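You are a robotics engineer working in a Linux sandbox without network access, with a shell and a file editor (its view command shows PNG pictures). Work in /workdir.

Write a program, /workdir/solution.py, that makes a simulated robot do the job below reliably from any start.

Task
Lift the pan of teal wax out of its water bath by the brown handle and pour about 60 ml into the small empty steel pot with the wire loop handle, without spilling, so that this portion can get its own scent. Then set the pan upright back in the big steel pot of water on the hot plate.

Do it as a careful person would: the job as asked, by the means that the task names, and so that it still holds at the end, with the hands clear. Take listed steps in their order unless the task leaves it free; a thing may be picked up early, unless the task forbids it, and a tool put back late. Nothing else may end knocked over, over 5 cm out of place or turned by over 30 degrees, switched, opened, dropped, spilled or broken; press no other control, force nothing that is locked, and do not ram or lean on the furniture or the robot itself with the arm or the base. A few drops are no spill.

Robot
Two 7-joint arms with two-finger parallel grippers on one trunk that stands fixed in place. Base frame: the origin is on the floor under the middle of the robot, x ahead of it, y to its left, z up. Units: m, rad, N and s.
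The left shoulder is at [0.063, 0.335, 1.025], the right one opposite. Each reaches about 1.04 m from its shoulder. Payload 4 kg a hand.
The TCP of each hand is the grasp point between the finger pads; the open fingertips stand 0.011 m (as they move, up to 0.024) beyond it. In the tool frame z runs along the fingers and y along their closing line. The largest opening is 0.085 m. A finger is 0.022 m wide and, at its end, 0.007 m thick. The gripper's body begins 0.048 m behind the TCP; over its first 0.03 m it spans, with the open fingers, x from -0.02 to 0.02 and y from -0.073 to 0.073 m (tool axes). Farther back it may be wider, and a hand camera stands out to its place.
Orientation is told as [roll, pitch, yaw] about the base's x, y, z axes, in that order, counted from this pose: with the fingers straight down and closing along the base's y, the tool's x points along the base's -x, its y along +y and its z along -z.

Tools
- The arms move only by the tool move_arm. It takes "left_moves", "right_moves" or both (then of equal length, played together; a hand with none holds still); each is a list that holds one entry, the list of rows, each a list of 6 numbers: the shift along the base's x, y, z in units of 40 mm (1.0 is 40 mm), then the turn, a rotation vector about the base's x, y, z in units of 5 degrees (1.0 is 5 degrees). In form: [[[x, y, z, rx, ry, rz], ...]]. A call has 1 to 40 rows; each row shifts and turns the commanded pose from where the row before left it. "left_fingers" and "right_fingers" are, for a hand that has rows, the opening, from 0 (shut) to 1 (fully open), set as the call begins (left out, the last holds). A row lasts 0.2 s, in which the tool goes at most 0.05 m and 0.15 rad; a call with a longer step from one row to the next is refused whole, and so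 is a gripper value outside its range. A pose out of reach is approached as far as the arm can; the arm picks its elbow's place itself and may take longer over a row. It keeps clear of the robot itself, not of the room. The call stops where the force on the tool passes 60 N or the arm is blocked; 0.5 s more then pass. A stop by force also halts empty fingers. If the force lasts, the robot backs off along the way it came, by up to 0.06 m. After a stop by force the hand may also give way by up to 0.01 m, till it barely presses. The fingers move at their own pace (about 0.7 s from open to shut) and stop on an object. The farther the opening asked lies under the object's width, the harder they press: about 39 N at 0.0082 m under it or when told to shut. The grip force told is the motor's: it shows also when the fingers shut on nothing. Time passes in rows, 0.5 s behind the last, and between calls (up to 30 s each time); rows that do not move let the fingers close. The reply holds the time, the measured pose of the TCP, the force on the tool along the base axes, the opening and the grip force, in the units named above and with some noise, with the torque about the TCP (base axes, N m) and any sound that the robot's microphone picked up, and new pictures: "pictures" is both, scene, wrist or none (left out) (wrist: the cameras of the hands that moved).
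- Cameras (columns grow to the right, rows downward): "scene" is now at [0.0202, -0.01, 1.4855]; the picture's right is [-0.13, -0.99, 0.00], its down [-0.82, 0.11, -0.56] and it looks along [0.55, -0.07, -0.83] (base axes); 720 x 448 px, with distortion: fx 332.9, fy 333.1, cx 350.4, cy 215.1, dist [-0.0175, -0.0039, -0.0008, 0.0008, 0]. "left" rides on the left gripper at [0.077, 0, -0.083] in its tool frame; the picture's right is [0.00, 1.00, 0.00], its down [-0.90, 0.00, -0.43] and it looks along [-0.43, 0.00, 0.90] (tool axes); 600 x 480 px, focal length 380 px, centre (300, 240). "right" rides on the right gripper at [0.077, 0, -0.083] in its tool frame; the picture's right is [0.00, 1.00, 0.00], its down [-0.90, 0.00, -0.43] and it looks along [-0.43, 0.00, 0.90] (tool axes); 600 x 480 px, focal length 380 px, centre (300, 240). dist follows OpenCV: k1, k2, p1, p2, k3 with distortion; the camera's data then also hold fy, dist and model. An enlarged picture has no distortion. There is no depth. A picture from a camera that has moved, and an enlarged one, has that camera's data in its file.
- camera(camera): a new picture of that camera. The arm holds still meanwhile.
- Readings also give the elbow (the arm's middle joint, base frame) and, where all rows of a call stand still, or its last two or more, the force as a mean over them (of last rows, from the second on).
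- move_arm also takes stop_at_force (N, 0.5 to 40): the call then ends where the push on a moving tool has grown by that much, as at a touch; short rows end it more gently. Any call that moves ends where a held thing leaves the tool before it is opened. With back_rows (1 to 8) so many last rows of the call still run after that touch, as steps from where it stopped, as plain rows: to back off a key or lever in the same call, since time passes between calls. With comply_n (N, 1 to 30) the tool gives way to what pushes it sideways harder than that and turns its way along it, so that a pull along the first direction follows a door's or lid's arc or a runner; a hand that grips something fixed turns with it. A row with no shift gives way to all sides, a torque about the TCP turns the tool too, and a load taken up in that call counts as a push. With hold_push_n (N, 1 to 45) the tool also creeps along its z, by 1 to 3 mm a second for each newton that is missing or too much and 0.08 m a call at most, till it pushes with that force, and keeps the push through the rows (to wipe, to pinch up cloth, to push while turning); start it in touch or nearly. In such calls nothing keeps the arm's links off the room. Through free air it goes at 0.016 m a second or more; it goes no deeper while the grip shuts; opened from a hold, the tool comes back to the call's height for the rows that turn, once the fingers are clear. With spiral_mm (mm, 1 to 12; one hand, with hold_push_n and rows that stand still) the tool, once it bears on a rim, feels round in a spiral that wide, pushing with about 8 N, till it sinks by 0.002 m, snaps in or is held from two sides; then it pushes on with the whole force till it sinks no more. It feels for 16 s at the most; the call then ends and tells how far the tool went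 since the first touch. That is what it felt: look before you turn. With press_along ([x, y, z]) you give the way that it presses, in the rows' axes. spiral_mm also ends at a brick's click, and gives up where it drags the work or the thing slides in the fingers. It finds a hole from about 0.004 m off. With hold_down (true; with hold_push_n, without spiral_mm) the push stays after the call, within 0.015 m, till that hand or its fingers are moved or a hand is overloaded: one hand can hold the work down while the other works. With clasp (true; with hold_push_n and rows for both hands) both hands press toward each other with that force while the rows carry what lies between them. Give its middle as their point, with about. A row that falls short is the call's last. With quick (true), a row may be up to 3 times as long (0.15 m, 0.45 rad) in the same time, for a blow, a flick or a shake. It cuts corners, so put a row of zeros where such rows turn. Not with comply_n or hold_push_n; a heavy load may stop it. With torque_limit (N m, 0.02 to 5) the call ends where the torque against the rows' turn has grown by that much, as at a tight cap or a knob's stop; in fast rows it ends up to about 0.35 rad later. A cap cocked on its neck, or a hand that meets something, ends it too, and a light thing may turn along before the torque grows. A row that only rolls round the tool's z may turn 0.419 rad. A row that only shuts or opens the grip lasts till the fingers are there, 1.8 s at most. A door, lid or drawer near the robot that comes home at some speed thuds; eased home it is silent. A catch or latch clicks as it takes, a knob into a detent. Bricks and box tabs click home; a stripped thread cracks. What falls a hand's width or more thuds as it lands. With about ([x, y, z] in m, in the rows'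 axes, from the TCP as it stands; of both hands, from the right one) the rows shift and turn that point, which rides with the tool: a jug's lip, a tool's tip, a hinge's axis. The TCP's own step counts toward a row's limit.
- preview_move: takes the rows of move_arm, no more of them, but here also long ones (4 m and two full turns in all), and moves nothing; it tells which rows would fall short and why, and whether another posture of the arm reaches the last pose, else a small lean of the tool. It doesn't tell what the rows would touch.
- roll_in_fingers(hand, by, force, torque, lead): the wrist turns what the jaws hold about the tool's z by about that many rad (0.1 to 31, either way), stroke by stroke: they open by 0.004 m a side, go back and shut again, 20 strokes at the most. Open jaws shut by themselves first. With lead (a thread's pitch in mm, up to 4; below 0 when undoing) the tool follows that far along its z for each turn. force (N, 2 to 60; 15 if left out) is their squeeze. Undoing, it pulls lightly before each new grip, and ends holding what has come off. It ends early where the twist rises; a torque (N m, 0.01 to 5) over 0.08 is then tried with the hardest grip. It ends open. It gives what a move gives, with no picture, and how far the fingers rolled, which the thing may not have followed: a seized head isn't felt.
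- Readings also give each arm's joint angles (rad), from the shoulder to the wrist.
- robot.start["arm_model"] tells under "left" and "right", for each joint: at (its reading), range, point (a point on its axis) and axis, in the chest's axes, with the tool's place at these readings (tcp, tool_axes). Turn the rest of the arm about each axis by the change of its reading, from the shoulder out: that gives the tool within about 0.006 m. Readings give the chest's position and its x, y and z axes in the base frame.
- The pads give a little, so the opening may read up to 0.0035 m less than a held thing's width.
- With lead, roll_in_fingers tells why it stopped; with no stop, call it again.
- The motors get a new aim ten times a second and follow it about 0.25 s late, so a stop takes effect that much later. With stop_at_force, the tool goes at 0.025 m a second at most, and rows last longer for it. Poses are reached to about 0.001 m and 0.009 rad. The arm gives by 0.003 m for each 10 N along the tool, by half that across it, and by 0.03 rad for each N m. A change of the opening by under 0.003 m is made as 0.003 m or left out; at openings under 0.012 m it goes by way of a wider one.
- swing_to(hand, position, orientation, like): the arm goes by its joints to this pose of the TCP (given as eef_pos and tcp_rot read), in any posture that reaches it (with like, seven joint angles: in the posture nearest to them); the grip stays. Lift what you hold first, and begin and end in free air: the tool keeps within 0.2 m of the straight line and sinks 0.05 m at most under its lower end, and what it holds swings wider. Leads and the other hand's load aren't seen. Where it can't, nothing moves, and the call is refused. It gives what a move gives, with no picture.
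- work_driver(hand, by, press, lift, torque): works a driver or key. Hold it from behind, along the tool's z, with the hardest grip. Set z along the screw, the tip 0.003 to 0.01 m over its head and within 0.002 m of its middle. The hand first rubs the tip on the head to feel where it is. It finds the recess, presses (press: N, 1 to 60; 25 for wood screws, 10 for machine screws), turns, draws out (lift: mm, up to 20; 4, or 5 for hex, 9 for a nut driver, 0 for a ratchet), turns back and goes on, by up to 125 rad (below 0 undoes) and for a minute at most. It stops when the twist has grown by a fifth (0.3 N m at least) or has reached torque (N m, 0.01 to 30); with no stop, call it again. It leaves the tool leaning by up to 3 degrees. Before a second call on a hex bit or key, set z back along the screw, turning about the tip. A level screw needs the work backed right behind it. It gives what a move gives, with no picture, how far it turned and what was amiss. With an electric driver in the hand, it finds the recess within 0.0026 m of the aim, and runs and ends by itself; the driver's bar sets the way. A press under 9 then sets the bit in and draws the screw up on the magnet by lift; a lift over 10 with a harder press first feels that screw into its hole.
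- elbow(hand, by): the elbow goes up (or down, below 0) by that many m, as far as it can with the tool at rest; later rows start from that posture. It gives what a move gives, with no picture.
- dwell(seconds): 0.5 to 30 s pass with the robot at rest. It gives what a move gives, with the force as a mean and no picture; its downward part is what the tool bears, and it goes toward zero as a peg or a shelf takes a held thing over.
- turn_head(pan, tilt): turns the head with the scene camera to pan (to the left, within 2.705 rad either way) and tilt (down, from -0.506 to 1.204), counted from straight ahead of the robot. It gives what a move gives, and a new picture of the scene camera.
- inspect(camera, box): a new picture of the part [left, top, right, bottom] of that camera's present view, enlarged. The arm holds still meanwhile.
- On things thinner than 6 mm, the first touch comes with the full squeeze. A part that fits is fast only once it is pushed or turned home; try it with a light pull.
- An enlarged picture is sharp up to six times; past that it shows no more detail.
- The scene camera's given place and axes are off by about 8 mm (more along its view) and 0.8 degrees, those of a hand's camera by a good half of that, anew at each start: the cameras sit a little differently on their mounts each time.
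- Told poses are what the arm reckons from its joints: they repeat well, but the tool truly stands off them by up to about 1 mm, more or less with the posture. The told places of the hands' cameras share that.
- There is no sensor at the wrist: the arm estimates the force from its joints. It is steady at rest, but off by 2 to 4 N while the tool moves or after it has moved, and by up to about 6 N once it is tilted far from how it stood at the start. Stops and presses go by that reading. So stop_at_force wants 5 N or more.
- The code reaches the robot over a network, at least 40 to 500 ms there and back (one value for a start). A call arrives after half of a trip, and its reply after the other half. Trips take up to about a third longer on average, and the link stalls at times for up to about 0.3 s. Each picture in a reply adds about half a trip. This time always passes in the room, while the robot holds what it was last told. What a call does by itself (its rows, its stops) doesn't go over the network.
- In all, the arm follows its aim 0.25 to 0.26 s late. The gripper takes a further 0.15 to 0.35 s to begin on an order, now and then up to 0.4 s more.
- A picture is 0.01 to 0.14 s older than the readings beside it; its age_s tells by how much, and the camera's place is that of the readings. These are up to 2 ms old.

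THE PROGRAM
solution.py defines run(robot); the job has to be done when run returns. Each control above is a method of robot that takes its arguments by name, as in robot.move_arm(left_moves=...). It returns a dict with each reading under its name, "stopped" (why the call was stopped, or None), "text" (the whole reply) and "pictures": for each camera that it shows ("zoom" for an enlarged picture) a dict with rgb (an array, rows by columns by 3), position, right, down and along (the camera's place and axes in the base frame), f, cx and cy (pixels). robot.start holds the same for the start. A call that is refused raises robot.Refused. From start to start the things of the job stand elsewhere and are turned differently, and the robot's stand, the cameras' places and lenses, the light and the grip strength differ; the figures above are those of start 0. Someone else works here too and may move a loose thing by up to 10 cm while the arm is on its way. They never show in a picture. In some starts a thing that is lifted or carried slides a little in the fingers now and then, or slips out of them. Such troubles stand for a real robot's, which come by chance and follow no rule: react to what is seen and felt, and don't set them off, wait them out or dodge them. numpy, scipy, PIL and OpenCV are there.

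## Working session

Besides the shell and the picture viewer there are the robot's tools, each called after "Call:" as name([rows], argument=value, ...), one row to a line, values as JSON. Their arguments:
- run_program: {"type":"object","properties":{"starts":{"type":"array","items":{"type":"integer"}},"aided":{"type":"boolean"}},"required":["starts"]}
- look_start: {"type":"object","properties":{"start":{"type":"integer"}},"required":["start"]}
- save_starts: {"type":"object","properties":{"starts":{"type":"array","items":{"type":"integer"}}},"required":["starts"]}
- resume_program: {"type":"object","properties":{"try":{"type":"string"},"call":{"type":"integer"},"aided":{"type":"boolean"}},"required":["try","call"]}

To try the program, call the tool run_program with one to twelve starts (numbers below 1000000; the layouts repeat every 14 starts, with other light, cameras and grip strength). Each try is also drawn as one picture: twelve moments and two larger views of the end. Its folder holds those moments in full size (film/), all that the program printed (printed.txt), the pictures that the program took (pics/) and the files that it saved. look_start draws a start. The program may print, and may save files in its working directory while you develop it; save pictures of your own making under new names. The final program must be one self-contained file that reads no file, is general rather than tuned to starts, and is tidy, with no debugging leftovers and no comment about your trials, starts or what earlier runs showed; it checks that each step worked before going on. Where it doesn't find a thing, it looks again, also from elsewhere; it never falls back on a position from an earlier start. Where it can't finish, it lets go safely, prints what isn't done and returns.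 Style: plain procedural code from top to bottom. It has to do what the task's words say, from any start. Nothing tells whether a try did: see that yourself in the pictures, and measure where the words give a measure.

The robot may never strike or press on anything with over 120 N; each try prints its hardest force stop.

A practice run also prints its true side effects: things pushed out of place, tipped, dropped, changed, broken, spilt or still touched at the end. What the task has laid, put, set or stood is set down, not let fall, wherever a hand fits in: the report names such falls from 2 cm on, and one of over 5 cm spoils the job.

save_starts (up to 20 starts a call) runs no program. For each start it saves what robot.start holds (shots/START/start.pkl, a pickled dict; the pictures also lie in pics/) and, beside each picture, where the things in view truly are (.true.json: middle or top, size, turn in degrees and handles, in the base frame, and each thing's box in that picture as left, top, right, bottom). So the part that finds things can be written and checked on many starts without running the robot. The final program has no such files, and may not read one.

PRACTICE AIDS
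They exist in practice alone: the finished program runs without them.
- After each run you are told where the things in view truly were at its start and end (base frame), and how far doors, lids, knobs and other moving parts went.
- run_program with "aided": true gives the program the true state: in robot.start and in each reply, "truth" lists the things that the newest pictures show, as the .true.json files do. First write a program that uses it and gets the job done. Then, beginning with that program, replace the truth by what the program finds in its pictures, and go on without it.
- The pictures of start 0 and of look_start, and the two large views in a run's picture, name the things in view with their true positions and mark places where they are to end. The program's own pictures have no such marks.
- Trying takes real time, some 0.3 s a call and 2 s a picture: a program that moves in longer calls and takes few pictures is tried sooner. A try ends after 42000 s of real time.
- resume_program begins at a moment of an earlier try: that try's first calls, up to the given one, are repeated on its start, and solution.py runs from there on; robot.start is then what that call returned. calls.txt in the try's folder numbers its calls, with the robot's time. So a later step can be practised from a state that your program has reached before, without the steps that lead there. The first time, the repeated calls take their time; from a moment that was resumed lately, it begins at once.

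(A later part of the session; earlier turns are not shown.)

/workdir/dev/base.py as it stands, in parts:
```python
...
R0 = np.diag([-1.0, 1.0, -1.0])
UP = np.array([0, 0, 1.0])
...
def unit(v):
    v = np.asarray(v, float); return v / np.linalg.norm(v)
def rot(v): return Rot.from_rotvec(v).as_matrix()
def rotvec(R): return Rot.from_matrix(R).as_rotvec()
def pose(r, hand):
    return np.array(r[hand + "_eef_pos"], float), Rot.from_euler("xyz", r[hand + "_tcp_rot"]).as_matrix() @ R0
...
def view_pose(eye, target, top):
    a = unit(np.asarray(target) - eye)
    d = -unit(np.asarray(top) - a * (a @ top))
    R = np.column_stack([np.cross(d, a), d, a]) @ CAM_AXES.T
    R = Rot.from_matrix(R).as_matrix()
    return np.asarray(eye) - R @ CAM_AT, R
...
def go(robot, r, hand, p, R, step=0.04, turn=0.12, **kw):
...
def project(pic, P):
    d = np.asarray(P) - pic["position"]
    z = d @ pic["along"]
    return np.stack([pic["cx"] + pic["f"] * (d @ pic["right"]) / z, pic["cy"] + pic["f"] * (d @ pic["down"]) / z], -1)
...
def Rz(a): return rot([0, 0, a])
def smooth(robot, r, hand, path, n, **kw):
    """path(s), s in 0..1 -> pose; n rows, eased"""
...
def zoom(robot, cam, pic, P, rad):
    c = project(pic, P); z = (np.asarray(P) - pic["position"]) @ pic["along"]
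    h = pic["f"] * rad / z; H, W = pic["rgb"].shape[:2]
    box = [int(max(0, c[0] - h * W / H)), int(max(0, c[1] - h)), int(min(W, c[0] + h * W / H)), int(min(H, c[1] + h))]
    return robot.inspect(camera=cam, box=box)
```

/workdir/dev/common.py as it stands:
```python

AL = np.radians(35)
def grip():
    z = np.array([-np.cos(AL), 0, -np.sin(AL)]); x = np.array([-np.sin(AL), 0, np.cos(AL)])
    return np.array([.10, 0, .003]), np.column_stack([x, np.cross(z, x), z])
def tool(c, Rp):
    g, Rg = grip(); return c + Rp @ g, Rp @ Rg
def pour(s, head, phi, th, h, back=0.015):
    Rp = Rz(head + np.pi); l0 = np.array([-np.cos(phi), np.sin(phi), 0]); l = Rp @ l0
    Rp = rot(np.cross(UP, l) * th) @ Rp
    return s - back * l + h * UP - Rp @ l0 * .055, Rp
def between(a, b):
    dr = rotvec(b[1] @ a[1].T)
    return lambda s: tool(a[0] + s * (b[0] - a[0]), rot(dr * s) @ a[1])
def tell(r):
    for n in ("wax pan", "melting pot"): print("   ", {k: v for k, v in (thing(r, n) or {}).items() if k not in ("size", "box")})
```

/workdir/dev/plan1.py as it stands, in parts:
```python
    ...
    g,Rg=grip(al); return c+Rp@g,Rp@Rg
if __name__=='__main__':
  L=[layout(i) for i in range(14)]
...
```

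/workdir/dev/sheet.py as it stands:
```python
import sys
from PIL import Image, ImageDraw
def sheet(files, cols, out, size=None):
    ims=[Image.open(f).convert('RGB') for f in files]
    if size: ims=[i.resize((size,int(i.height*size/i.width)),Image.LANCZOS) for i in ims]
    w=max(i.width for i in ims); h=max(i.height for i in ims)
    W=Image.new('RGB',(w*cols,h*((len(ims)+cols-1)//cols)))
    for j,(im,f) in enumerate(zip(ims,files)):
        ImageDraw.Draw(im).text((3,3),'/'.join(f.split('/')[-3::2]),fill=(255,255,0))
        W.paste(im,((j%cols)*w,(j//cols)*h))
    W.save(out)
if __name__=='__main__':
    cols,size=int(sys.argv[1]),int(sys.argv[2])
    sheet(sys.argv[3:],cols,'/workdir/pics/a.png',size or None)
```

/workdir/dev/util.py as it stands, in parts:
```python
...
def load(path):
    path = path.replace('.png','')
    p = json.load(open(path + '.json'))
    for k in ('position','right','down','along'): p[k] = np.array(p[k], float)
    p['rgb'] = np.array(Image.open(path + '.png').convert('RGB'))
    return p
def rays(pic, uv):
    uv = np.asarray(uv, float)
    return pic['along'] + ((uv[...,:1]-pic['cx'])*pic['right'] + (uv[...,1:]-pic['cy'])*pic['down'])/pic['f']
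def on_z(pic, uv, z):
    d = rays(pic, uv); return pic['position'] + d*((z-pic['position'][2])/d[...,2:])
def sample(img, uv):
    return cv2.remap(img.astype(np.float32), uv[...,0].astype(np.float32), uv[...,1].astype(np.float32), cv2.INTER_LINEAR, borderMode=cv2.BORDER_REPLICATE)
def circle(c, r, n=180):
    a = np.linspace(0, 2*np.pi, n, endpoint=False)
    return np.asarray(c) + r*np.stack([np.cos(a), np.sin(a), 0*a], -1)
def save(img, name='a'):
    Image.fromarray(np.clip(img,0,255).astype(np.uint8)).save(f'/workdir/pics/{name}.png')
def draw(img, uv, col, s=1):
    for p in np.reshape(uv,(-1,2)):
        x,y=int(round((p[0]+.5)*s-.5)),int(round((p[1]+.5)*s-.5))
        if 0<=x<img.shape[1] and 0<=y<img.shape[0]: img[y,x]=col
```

```bash
cd /workdir/dev; cat > g4.py <<'EOF'
from util import *
D='/workdir/runs/006_start0/pics/'
# pan silhouette, rectified into the vertical plane through its axis
def rectify(p,c,zs,rs,name):
    d=unit(np.r_[(c-p['position'])[:2],0]); n=np.cross(UP,d)
    Z,Rr=np.meshgrid(zs,rs,indexing='ij')
    D0=np.linalg.norm((c-p['position'])[:2])
    # tangent points of circles of radius |r|
    P=c+n*(Rr*np.sqrt(1-(Rr/D0)**2))[...,None]-d*(Rr**2/D0)[...,None]+UP*Z[...,None]
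    return sample(p['rgb'],project(p,P))
p=load(D+'014_zoom')
# rim ends
def tri_w(p,a,b,R):
    ra,rb=unit(rays(p,a)),unit(rays(p,b)); ang=np.arccos(ra@rb)/2
    return p['position']+unit(ra+rb)*R/np.sin(ang)
c=tri_w(p,(102.5,355),(499,361),.055); print(c)
zs=np.arange(.005,-.085,-.0001); rs=np.arange(-.06,.06,.0001)
im=rectify(p,c,zs,rs,'pan'); im=255*(im/255)**.7
for z in np.arange(0,-.081,-.01): im[int(round((.005-z)/.0001)),::3]=(255,255,0)
for r in (-.055,-.05,-.045,-.04,.04,.045,.05,.055): im[::3,int(round((r+.06)/.0001))]=(255,255,0)
save(im)
EOF
python3 g4.py
```

```text
[0.7885 0.3237 1.1394]
```

View /workdir/pics/a.png

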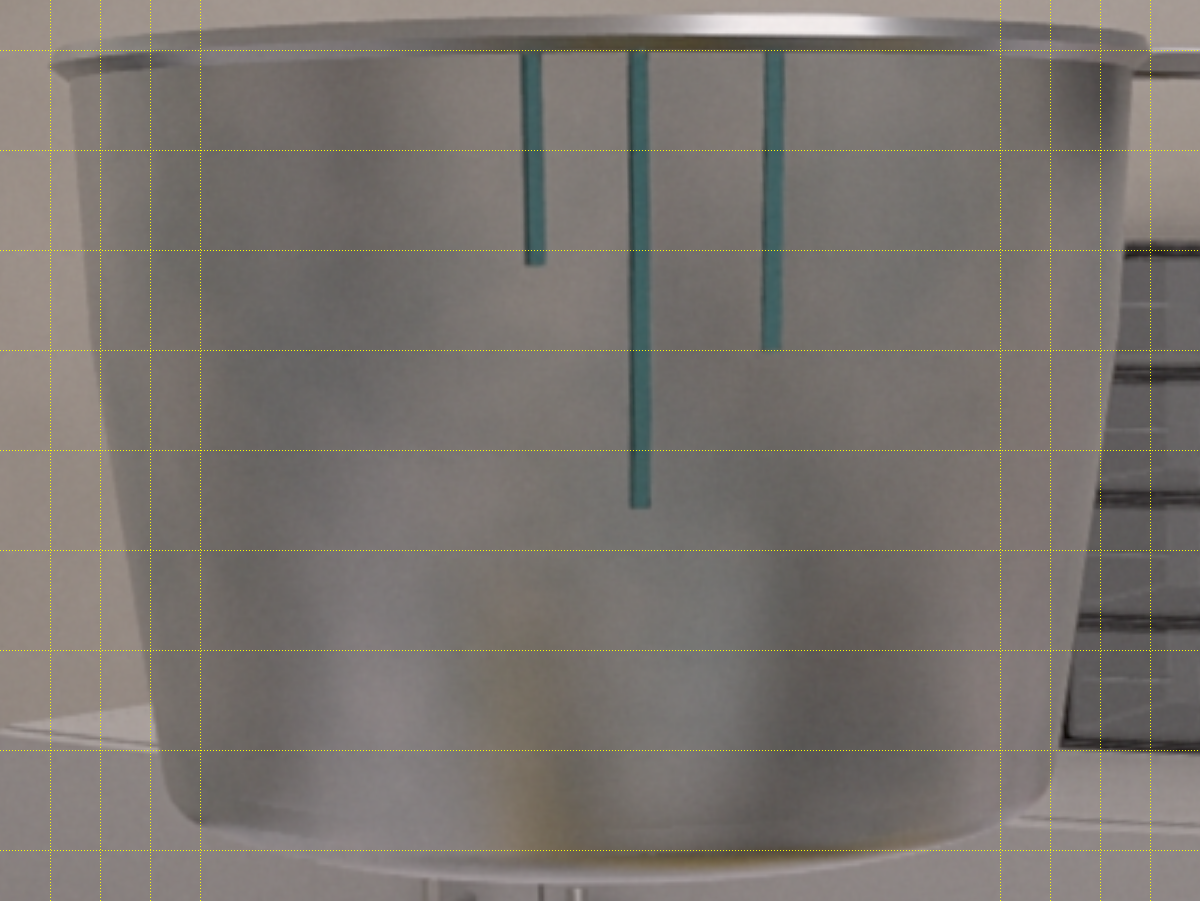

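```bash
cd /workdir/dev; cat >> common.py <<'EOF'
def follow(robot, r, poses, **kw):
    p0, Ra = pose(r, "left"); rows = []
    for p, R in poses:
        rows.append(list(np.r_[(p - p0) / 0.04, rotvec(R @ Ra.T) / np.radians(5)])); p0, Ra = p, R
    r = robot.move_arm(left_moves=[rows], **kw)
    print(r["stopped"], "t", r["t"])
    return r
def hang(th): return 0.076 * np.cos(th) - 0.0125 * np.sin(th) + 0.006
def after(robot, r, A, s, rpic):
    c = np.array([0.382, -0.061, 1.033]); Rp = Rz(np.radians(76))
    robot.dwell(seconds=2)
    zoom(robot, "right", rpic, s - 0.02 * UP, 0.05)
    zoom(robot, "left", robot.camera(camera="left")["pictures"]["left"], s - 0.01 * UP, 0.05)
    B = (A[0] * [1, 1, 0] + 1.17 * UP, Rz(np.arctan2(A[1][1, 0], A[1][0, 0])))
    r = smooth(robot, r, "left", between(A, B), 12)
    r = go(robot, r, "right", np.array([0.45, -0.33, 1.27]), rot([0, -0.3, 0]) @ R0)
    C = (c + 0.13 * UP, Rp)
    r = smooth(robot, r, "left", between(B, C), 25)
    r = smooth(robot, r, "left", between(C, (c + 0.01 * UP, Rp)), 10)
    r = smooth(robot, r, "left", between((c + 0.01 * UP, Rp), (c - 0.01 * UP, Rp)), 10, stop_at_force=6); tell(r)
    r = robot.move_arm(left_moves=[[[0] * 6] * 4], left_fingers=0.7); tell(r)
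    r = go(robot, r, "left", *tool(c + 0.1 * UP, Rp))
    u = Rp[:, 0]
    for eye in (c + 0.16 * u + 0.2 * UP, c + 0.03 * u + 0.24 * UP):
        r = go(robot, r, "left", *view_pose(eye, c, -u), pictures="wrist")
        zoom(robot, "left", r["pictures"]["left"], c - 0.005 * UP, 0.06)
    for eye in (s + [-0.17, 0.17, 0.27], s + [-0.07, 0.07, 0.27]):
        r = go(robot, r, "left", *view_pose(eye, s, UP), pictures="wrist")
        zoom(robot, "left", r["pictures"]["left"], s - 0.005 * UP, 0.05)
    zoom(robot, "left", r["pictures"]["left"], s - 0.05 * UP, 0.14)
EOF
cat > e5.py <<'EOF'
def run(robot):
    r = robot.start
    s = np.array([0.804, 0.2645, 0.937])
    head = np.arctan2(s[1] - .335, s[0] - .063) - np.radians(30); phi = np.radians(45)
    A = pour(s, head, phi, 0, 0.2)
    r = go(robot, r, "right", *view_pose(np.array([0.58, -0.02, 1.15]), s + [0, 0.03, 0.09], -UP), pictures="wrist")
    pic = r["pictures"]["right"]
    zoom(robot, "right", pic, s - 0.02 * UP, 0.05)
    at = lambda t: pour(s, head, phi, np.radians(t), hang(np.radians(t)), back=BACK)
    r = smooth(robot, r, "left", between(A, at(33)), 15)
    r = follow(robot, r, [tool(*at(t)) for t in UPS]); tell(r)
    zoom(robot, "right", pic, s + 0.015 * UP, 0.06)
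    r = follow(robot, r, [tool(*at(t)) for t in DOWNS], pictures="wrist")
    after(robot, r, at(DOWNS[-1]), s, pic)
BACK = -0.003
UPS = [34, 36, 38.5, 41, 43.5, 45.5, 46.5]
DOWNS = [45, 42, 38, 34, 31, 30]
EOF
cat base.py common.py e5.py > ../solution.py
```

```text
(no output)
```

Call:
resume_program(try="005_start0", call=8, aided=true)

```text
start 0: the program ran to its end; ended at 81 s after 26 calls; force stops 0; side effects: none; picture: runs/007_start0/film.png
truly, at the start (base frame, m): wax pan middle [0.395, -0.009, 0.998], turned 76.0 degrees; melting pot middle [0.843, 0.287, 0.909], turned 30.0 degrees; water bath top [0.381, -0.078, 0.953], turned -90.0 degrees; steel pot middle [0.381, -0.078, 0.987], turned -90.0 degrees; hot plate middle [0.381, -0.078, 0.915], turned -90.0 degrees; heat dial middle [0.291, -0.089, 0.912], turned to 0.0 degrees (shut 0.0, open 210.0); glue stick middle [0.519, -0.115, 0.927], turned -23.0 degrees; glue stick middle [0.519, -0.101, 0.924], turned -3.0 degrees; glue stick middle [0.519, -0.086, 0.924], turned -57.0 degrees; glue stick middle [0.519, -0.129, 0.923], turned -42.0 degrees; plastic stirrer middle [0.541, -0.021, 0.949], turned 13.0 degrees; glue stick middle [0.533, -0.091, 0.927], turned -56.0 degrees; glue stick middle [0.533, -0.12, 0.925], turned -9.0 degrees; glue stick middle [0.533, -0.106, 0.925], turned -51.0 degrees; glue stick middle [0.533, -0.134, 0.925], turned -17.0 degrees; glue stick middle [0.547, -0.115, 0.928], turned -83.0 degrees
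truly, at the end (base frame, m): wax pan middle [0.395, -0.007, 0.998], turned 76.0 degrees; melting pot middle [0.843, 0.287, 0.909], turned 30.0 degrees; chopstick middle [0.629, 0.417, 0.975], turned -30.0 degrees; chopstick middle [0.618, 0.408, 0.974], turned -28.0 degrees; wax cake middle [0.623, 0.39, 0.951], turned -90.0 degrees; flower glass middle [0.668, 0.344, 0.913], turned -76.0 degrees; flower glass middle [0.671, 0.285, 0.913], turned -67.0 degrees; kidney dish middle [0.584, 0.402, 0.965], turned -90.0 degrees; flower glass middle [0.673, 0.227, 0.913], turned -79.0 degrees; flower glass middle [0.611, 0.341, 0.913], turned -75.0 degrees; flower glass middle [0.613, 0.282, 0.913], turned -76.0 degrees; back glass carton middle [0.61, 0.327, 0.913], turned -87.0 degrees; dye bottle cap middle [0.691, 0.171, 0.932], turned -55.0 degrees; flower glass middle [0.608, 0.399, 0.913], turned -70.0 degrees; dye bottle cap middle [0.663, 0.169, 0.932], turned -89.0 degrees; flower glass middle [0.616, 0.225, 0.913], turned -59.0 degrees
truly, parts that move: heat dial turns from 0 (shut) to 210 (open) degrees: 0 at the start, 0 to 0 on the way, 0 at the end
2, 0.315, 0.934]]}
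None t 41.2
left None err [-0.0001  0.0002 -0.0006] [0.0045 0.003  0.0005] q [0.051, 0.414, 0.627, 1.414, -1.211, 1.103, 1.463] F [0.8, -0.2, -2.1] [0.26, 0.42, -0.1] w 0.0182 38.2 t 49.2
right err [ 0.0002  0.0014 -0.0002] [-0.0019 -0.001   0.0014] q [-1.086, 0.372, -1.765, 1.133, 0.557, 1.78, 2.697] F [0.3, 0.6, -0.1] [0.03, -0.01, -0.1] w 0.0851 t 53.4
left None err [ 0.0001 -0.      0.0003] [-0.0035 -0.0015 -0.0002] q [0.302, 0.26, 0.248, 1.602, -1.0, 1.566, 1.918] F [-0.8, 1.8, -4.9] [0.03, -0.01, 0.21] w 0.0182 38.1 t 59.3
left None err [0.0005 0.0002 0.0001] [0.0049 0.0035 0.002 ] q [0.305, 0.393, 0.258, 1.834, -1.058, 1.389, 2.227] F [-0.7, 1.8, -1.6] [0.23, -0.13, 0.19] w 0.0182 38.0 t 62.2
left stopped in row 8 (left hand): the force on the tool changed by as much as was asked; the commanded pose now lies on the row's line, as far along as the tool got err [-0.0003  0.0006  0.0103] [-0.0124  0.0002 -0.0033] q [0.291, 0.412, 0.248, 1.859, -1.075, 1.379, 2.278] F [-0.3, -0.1, -1.7] [0.13, -0.22, 0.09] w 0.0185 38.0 t 64.6
    {'name': 'wax pan', 'centre': [0.395, -0.008, 0.998], 'yaw': 76.0, 'tilt': 0, 'foot_top_z': [0.954, 1.043], 'handles': [[0.411, 0.055, 1.036]]}
    {'name': 'melting pot', 'centre': [0.843, 0.287, 0.909], 'yaw': 30.0, 'tilt': 0, 'foot_top_z': [0.88, 0.937], 'handles': [[0.892, 0.315, 0.934]]}
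    {'name': 'wax pan', 'centre': [0.395, -0.007, 0.998], 'yaw': 76.0, 'tilt': 0, 'foot_top_z': [0.954, 1.042], 'handles': [[0.411, 0.055, 1.036]]}
    {'name': 'melting pot', 'centre': [0.843, 0.287, 0.909], 'yaw': 30.0, 'tilt': 0, 'foot_top_z': [0.88, 0.937], 'handles': [[0.892, 0.315, 0.934]]}
left err [-0.0004 -0.0001  0.0004] [0.0067 0.0025 0.0028] q [0.302, 0.281, 0.243, 1.667, -1.0, 1.515, 1.981] F [1.4, 1.2, 0.2] [-0.14, 0.12, -0.12] w 0.0591 t 68.5
left err [0.0006 0.0006 0.0008] [-0.0068  0.0026  0.0017] q [0.183, 0.356, 0.237, 1.749, -1.121, 1.609, 2.18] F [2.1, 0.3, -0.5] [-0.21, 0.04, -0.19] w 0.0591 t 69.8
left err [ 0.0001 -0.0008 -0.0004] [ 0.0082  0.0023 -0.0041] q [0.588, 0.248, 0.187, 1.358, -0.604, 1.466, 1.452] F [0.7, 1.5, -1.3] [-0.38, 0.11, -0.13] w 0.0591 t 72.4
left err [ 0.0001 -0.0005  0.0001] [ 0.0016 -0.0022 -0.0007] q [-0.276, 0.574, 0.503, 1.578, -1.491, 1.442, 2.065] F [0.1, 0.5, 1.6] [0.12, 0.15, -0.08] w 0.0591 t 76.9
left err [-0.0004  0.001  -0.0001] [-0.0033  0.0026 -0.0005] q [0.026, 0.641, 0.625, 1.192, -1.171, 1.302, 1.52] F [-1.0, 1.8, 0.9] [-0.19, -0.12, -0.16] w 0.0591 t 79.3
```

```bash
cd /workdir/dev; ls ../runs/007_start0/pics/*.png | xargs -n1 basename | tr '\n' ' '; python3 sheet.py 3 0 $(ls ../runs/007_start0/pics/*zoom.png | tail -9)
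```

```text
013_left.png 013_scene.png 014_right.png 015_zoom.png 019_zoom.png 020_left.png 023_zoom.png 024_left.png 025_zoom.png 036_left.png 038_zoom.png 039_left.png 040_zoom.png 041_left.png 043_zoom.png 044_left.png 045_zoom.png 046_zoom.png 
```

View /workdir/pics/a.png

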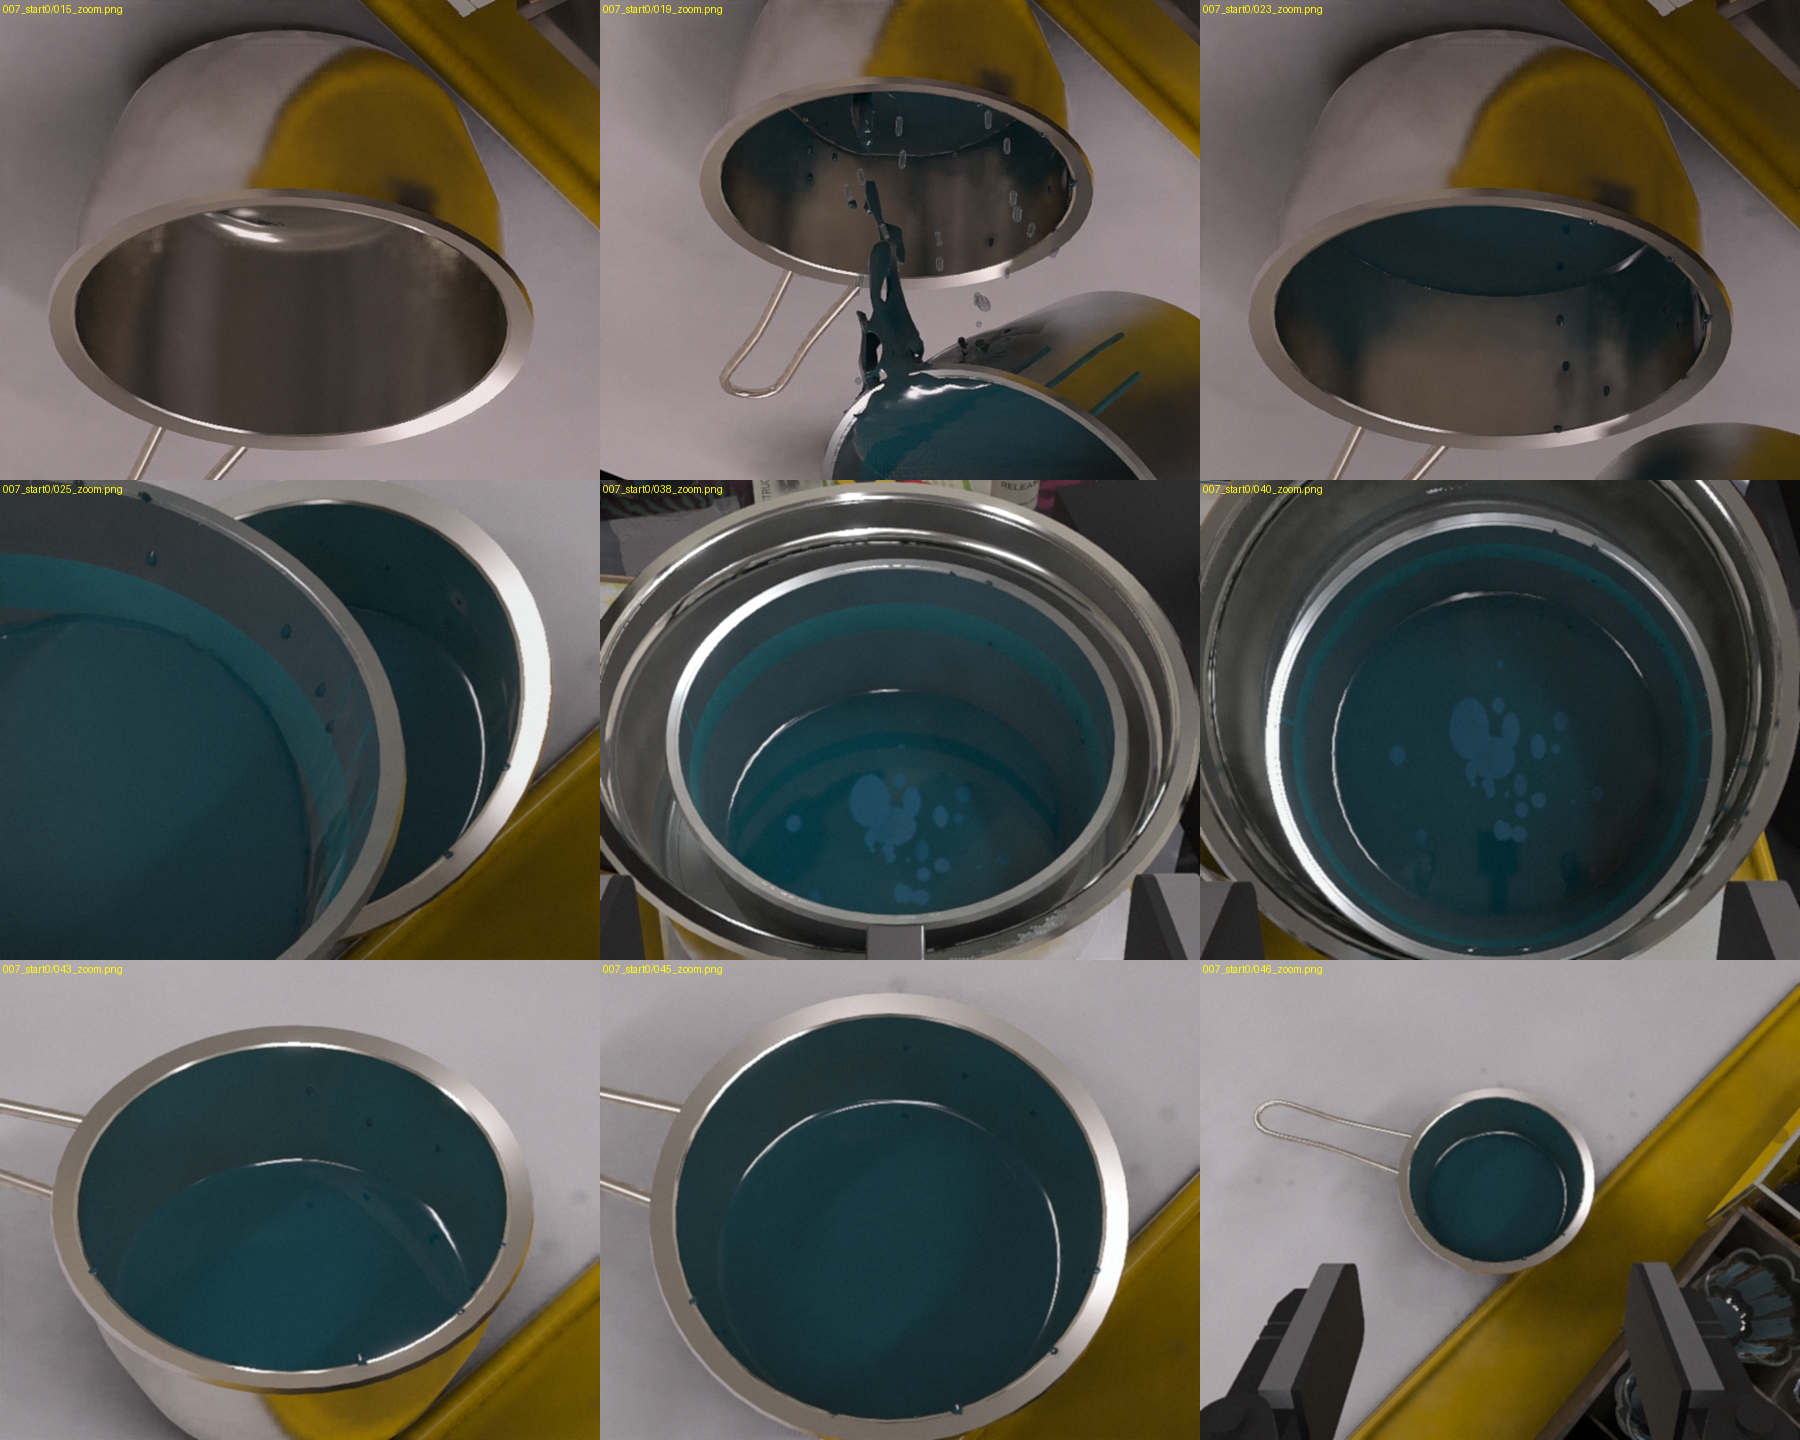

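```bash
cd /workdir/dev; cat > g5.py <<'EOF'
from util import *
def load_(n): return load('/workdir/runs/'+n)
def tealness(rgb):
    f=rgb.astype(np.float32); return ((f[...,1]+f[...,2])/2-f[...,0])/(f.mean(-1)+10)
def strip(p,img,c,r,half,n=240):
    uv=project(p,circle(c,r,n)); t=np.roll(uv,-1,0)-np.roll(uv,1,0); nr=np.stack([t[:,1],-t[:,0]],-1); nr/=np.linalg.norm(nr,axis=1,keepdims=True)
    nr*=np.sign(((uv-uv.mean(0))*nr).sum(1))[:,None]
    o=np.arange(-half,half+.01,.25); G=uv[:,None]+o[None,:,None]*nr[:,None]
    ok=((G>1)&(G<[img.shape[1]-2,img.shape[0]-2])).all((1,2))
    return sample(img,G),G,ok
def edge(p,img,c,r,half,sign):
    S,G,ok=strip(p,img,c,r,half); g=ndi.gaussian_filter1d(S,4,axis=1,order=1); g=abs(g) if sign==0 else g*sign
    k=g.argmax(1); ok&=(k>1)&(k<g.shape[1]-2); return G[np.arange(len(k)),k][ok]
def fitc(p,pts,c,r):
    def res(x): return np.linalg.norm(on_z(p,pts,x[2])[:,:2]-x[:2],axis=1)-r
    s=least_squares(res,c,loss='cauchy',f_scale=.00015,x_scale=.01); return s.x,np.median(abs(s.fun))
if __name__=='__main__':
  for names,c0,r in (( ['007_start0/pics/023_zoom','007_start0/pics/043_zoom','007_start0/pics/045_zoom','003_start0/pics/013_zoom','003_start0/pics/015_zoom','003_start0/pics/017_zoom'],[.804,.2645,.937],.040),
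                    (['003_start0/pics/004_zoom','003_start0/pics/007_zoom','003_start0/pics/010_zoom','007_start0/pics/038_zoom','007_start0/pics/040_zoom'],[.382,-.061,1.033],.052)):
    for n in names:
        p=load_(n); L=np.log(p['rgb'].astype(np.float32)[...,0]+15); c=np.array(c0)
        for half in (22,10,4,3):
            c,e=fitc(p,edge(p,L,c,r,half,1),c,r)
        out=[]
        pts=edge(p,L,c,r+(.005 if r<.05 else .003),4,0)
        for dz in (0,-.001,-.002):
            d=np.linalg.norm(on_z(p,pts,c[2]+dz)[:,:2]-c[:2],axis=1); out.append((np.median(d).round(4),np.median(abs(d-np.median(d))).round(5)))
        print(n,c,round(e,5),np.array(out).ravel())
        np.save('/tmp/c_'+n.replace('/','_'),c)
EOF
python3 g5.py
```

```text
007_start0/pics/023_zoom [0.782  0.2344 0.9598] 0.00014 [0.045  0.0003 0.0449 0.001  0.0453 0.0024]
007_start0/pics/043_zoom [0.7879 0.283  0.9602] 5e-05 [0.0451 0.0002 0.0451 0.0007 0.0452 0.0014]
007_start0/pics/045_zoom [0.7984 0.2729 0.9601] 4e-05 [0.0451 0.0003 0.0452 0.0005 0.0455 0.0007]
003_start0/pics/013_zoom [0.7774 0.2648 0.9593] 0.00019 [0.0448 0.0005 0.0448 0.0011 0.0449 0.0019]
003_start0/pics/015_zoom [0.7945 0.2648 0.9597] 6e-05 [0.0448 0.0003 0.045  0.0006 0.0452 0.0008]
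003_start0/pics/017_zoom [0.7885 0.2535 0.955 ] 0.00015 [0.0447 0.0003 0.0449 0.0008 0.0451 0.0014]
003_start0/pics/004_zoom [ 0.3843 -0.0581  1.0384] 4e-05 [0.0554 0.0001 0.0557 0.0001 0.0559 0.0002]
003_start0/pics/007_zoom [ 0.3848 -0.0555  1.0368] 9e-05 [0.0558 0.0003 0.0556 0.0006 0.0559 0.0012]
003_start0/pics/010_zoom [ 0.3812 -0.0566  1.038 ] 8e-05 [0.0558 0.0003 0.0557 0.0006 0.056  0.0014]
007_start0/pics/038_zoom [ 0.3851 -0.0553  1.0364] 8e-05 [0.0556 0.0003 0.0556 0.0008 0.0559 0.0012]
007_start0/pics/040_zoom [ 0.3843 -0.0578  1.038 ] 5e-05 [0.0553 0.0001 0.0556 0.0001 0.0558 0.0001]
```

```bash
cd /workdir/dev; cat > g6.py <<'EOF'
from g5 import *
def cal(p,x):
    A=np.column_stack([p['right'],p['down'],p['along']]); B=A@rot(x[3:6])
    q=dict(p); q['position']=p['position']+A@x[:3]; q['right'],q['down'],q['along']=B.T; return q
pot=['007_start0/pics/043_zoom','007_start0/pics/045_zoom','007_start0/pics/046_zoom','003_start0/pics/013_zoom','003_start0/pics/015_zoom','003_start0/pics/017_zoom','007_start0/pics/023_zoom']
pan=['003_start0/pics/004_zoom','003_start0/pics/007_zoom','003_start0/pics/010_zoom','005_start0/pics/002_left','005_start0/pics/004_left','003_start0/pics/003_left','003_start0/pics/006_left','003_start0/pics/000_right']
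obs=[]
for k,(names,c0,r) in enumerate(((pot,[.804,.2645,.937],.044),(pan,[.382,-.061,1.033],.053))):
    for n in names:
        p=load_(n); L=p['rgb'].astype(np.float32)[...,0]; L=np.log(L+60); c=np.array(c0)
        for half in (int(p['f']/55)+4,5,3,2.5):
            pts=edge(p,L,c,r,half,1); c,e=fitc(p,pts,c,r)
        obs.append((k,int('023_zoom' in n or 'right' in n),p,pts,n))
def res(x,show=False):
    o=[]
    for k,cam,p,pts,n in obs:
        q=cal(p,x[8+6*cam:14+6*cam]); c=x[4*k:4*k+3]
        e=(np.linalg.norm(on_z(q,pts,c[2])[:,:2]-c[:2],axis=1)-x[4*k+3])*p['f']/np.linalg.norm(c-p['position'])-x[20]
        if show: print(n,np.median(e).round(2),np.median(abs(e)).round(2))
        o.append(e/.5)
    for cam in (0,1): o+=[x[8+6*cam:11+6*cam]/.003*3,x[11+6*cam:14+6*cam]/.005*3]
    o.append([x[20]/.1])
    return np.concatenate(o)
s=least_squares(res,np.r_[.804,.2645,.937,.044,.382,-.061,1.033,.053,np.zeros(13)],loss='soft_l1',x_scale='jac'); print(s.x); res(s.x,1)
np.save('/tmp/ba.npy',s.x)
EOF
python3 g6.py
```

```text
[ 0.806   0.2636  0.9325  0.045   0.3821 -0.0608  1.0333  0.0536  0.0026 -0.0025 -0.0018 -0.0021 -0.004   0.0004  0.0019 -0.0009 -0.0019  0.0072 -0.0059
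  0.0004 -0.4863]
007_start0/pics/043_zoom -0.14 0.23
007_start0/pics/045_zoom -0.24 0.28
007_start0/pics/046_zoom -0.15 0.36
003_start0/pics/013_zoom 1.03 1.03
003_start0/pics/015_zoom -0.41 0.62
003_start0/pics/017_zoom 0.74 0.77
007_start0/pics/023_zoom -0.03 0.48
003_start0/pics/004_zoom -0.08 0.19
003_start0/pics/007_zoom 0.05 0.11
003_start0/pics/010_zoom 0.17 0.31
005_start0/pics/002_left -0.05 0.16
005_start0/pics/004_left 0.11 0.44
003_start0/pics/003_left -0.05 0.16
003_start0/pics/006_left -0.31 0.31
003_start0/pics/000_right 0.1 0.16
```

```bash
cd /workdir/dev; cat > g7.py <<'EOF'
from g5 import *
def cal(p,x):
    A=np.column_stack([p['right'],p['down'],p['along']]); B=A@rot(x[3:6])
    q=dict(p); q['position']=p['position']+A@x[:3]; q['right'],q['down'],q['along']=B.T; return q
X=np.load('/tmp/ba.npy')
def rim(n,c0,r):
    p=load_(n); p=cal(p,X[14:20] if '023_zoom' in n else X[8:14]); L=np.log(p['rgb'].astype(np.float32)[...,0]+60); c=np.array(c0)
    for half in (int(p['f']/70)+4,5,3,2.5):
        c,e=fitc(p,edge(p,L,c,r,half,1),c,r)
    return p,c
def unroll(p,c,R,rz,zs,n=360):
    P=np.stack([circle(c-UP*z,rz(z),n) for z in zs]); d=P-p['position']
    Q=p['position']+d*((c[2]-p['position'][2])/d[...,2:]); vis=np.linalg.norm(Q[...,:2]-c[:2],axis=-1)<R-.001
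    return sample(p['rgb'],project(p,P)),vis
if __name__=='__main__':
  rows=[]
  for names,c0,R,rz in ((['007_start0/pics/023_zoom','007_start0/pics/043_zoom','007_start0/pics/045_zoom'],[.805,.264,.935],.0444,lambda z:.0444-.12*z),
      (['003_start0/pics/004_zoom','003_start0/pics/007_zoom','003_start0/pics/010_zoom'],[.382,-.061,1.033],.0535,lambda z:.0535-.09*z),
      (['007_start0/pics/038_zoom','007_start0/pics/040_zoom'],[.382,-.061,1.033],.0535,lambda z:.0535-.09*z)):
    tot=0; row=[]
    rs=np.arange(R-.012,R,.0001); zs=np.arange(.025,.06,.0001)
    for n in names:
        p,c=rim(n,c0,R); print(n,c)
        g=np.log(cv2.GaussianBlur(p['rgb'].astype(np.float32).mean(-1),(0,0),.8)+5); E=np.minimum(np.hypot(*np.gradient(g)),.04)
        q=dict(p,rgb=E); M=[]
        for r in rs:
            S,v=unroll(q,c,R,lambda z:r,zs,180); M.append((S*v).sum(1)/(v.sum(1)+10))
        M=np.array(M); M=(M-np.median(M))/(M.max()-np.median(M)); tot=tot+M
        i,j=np.unravel_index(M.argmax(),M.shape); print('   best r,z',rs[i].round(4),zs[j].round(4)); row.append(M)
    i,j=np.unravel_index(tot.argmax(),tot.shape); print('JOINT',rs[i].round(4),zs[j].round(4))
    while len(row)<3: row.append(0*M)
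    rows.append(np.hstack(row+[tot/len(names)]))
  save(np.vstack(rows)*200+50)
EOF
python3 g7.py
```

```text
007_start0/pics/023_zoom [0.8033 0.2602 0.9351]
   best r,z 0.0354 0.03
007_start0/pics/043_zoom [0.8042 0.2655 0.9356]
   best r,z 0.0397 0.0322
007_start0/pics/045_zoom [0.8052 0.2643 0.9354]
   best r,z 0.0399 0.0328
JOINT 0.0399 0.0331
003_start0/pics/004_zoom [ 0.3821 -0.0609  1.0328]
   best r,z 0.0505 0.0401
003_start0/pics/007_zoom [ 0.382  -0.0611  1.0329]
   best r,z 0.0507 0.0393
003_start0/pics/010_zoom [ 0.3823 -0.0608  1.0331]
   best r,z 0.0506 0.0395
JOINT 0.0504 0.039
007_start0/pics/038_zoom [ 0.3824 -0.0597  1.0333]
   best r,z 0.0488 0.0471
007_start0/pics/040_zoom [ 0.3821 -0.0598  1.0334]
   best r,z 0.0492 0.0494
JOINT 0.0488 0.0471
```

View /workdir/pics/a.png

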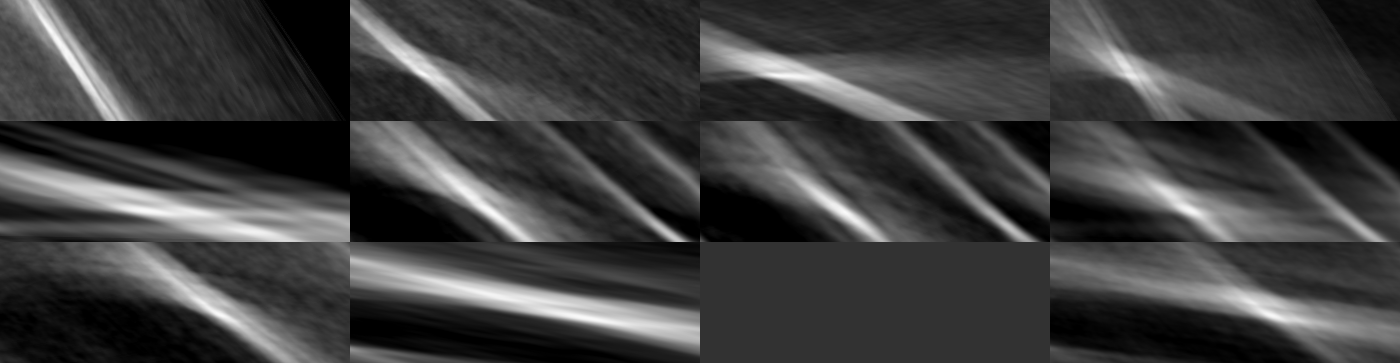

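```bash
cd /workdir/dev; cat > g8.py <<'EOF'
from g7 import *
def rimo(n,c0,r,right):
    p=load_(n); p=cal(p,X[14:20] if right else X[8:14]); L=np.log(p['rgb'].astype(np.float32)[...,0]+60); c=np.array(c0)
    for half in (int(p['f']/100)+4,5,3,2.5):
        c,e=fitc(p,edge(p,L,c,r,half,1),c,r)
    return p,c
ims=[]
prof=[(.0452,.002),(.0435,.018),(.041,.033),(.037,.048),(.035,.0525),(.031,.055)]
for n,right in (('006_start0/pics/015_zoom',1),('007_start0/pics/023_zoom',1)):
    p,c=rimo(n,[.803,.260,.935],.0444,right); print(c)
    im=cv2.resize(255*(p['rgb']/255)**.7,None,fx=1.5,fy=1.5,interpolation=cv2.INTER_CUBIC)
    for r,z in prof: draw(im,project(p,circle(c-UP*z,r,300)),(255,0,0),1.5)
    ims.append(im[:550])
rs=np.arange(.02,.044,.0001); zs=np.arange(.04,.062,.0001); tot=0; row=[]
for n in ('013','015','017'):
    p=cal(load_(f'003_start0/pics/{n}_zoom'),X[8:14]); c=np.array([.8048,.2648,.9354]);L=np.log(p['rgb'].astype(np.float32)[...,0]+60)
    for half in (10,5,3): c,e=fitc(p,edge(p,L,c,.0499,half,0),c,.0499)
    print(c)
    g=np.log(cv2.GaussianBlur(p['rgb'].astype(np.float32).mean(-1),(0,0),.8)+5); E=np.minimum(np.hypot(*np.gradient(g)),.1)
    q=dict(p,rgb=E); M=[]
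    for r in rs:
        S,v=unroll(q,c,.0444,lambda z:r,zs,180); M.append((S*v).sum(1)/(v.sum(1)+10))
    M=np.array(M); M=(M-np.median(M))/(M.max()-np.median(M)); tot=tot+M; row.append(M)
    i,j=np.unravel_index(M.argmax(),M.shape); print('   best r,z',rs[i].round(4),zs[j].round(4))
i,j=np.unravel_index(tot.argmax(),tot.shape); print('JOINT',rs[i].round(4),zs[j].round(4))
M=cv2.resize(np.hstack(row+[tot/3])*200+50,(1800,490))
save(np.vstack([np.hstack(ims),np.dstack([M]*3)]))
EOF
python3 g8.py
```

```text
[0.8029 0.2599 0.9348]
[0.8033 0.2602 0.9351]
[0.8059 0.2638 0.9344]
   best r,z 0.0408 0.055
[0.8062 0.2634 0.9342]
   best r,z 0.0331 0.0456
[0.8062 0.2633 0.9338]
   best r,z 0.0433 0.0567
JOINT 0.0355 0.0422
```

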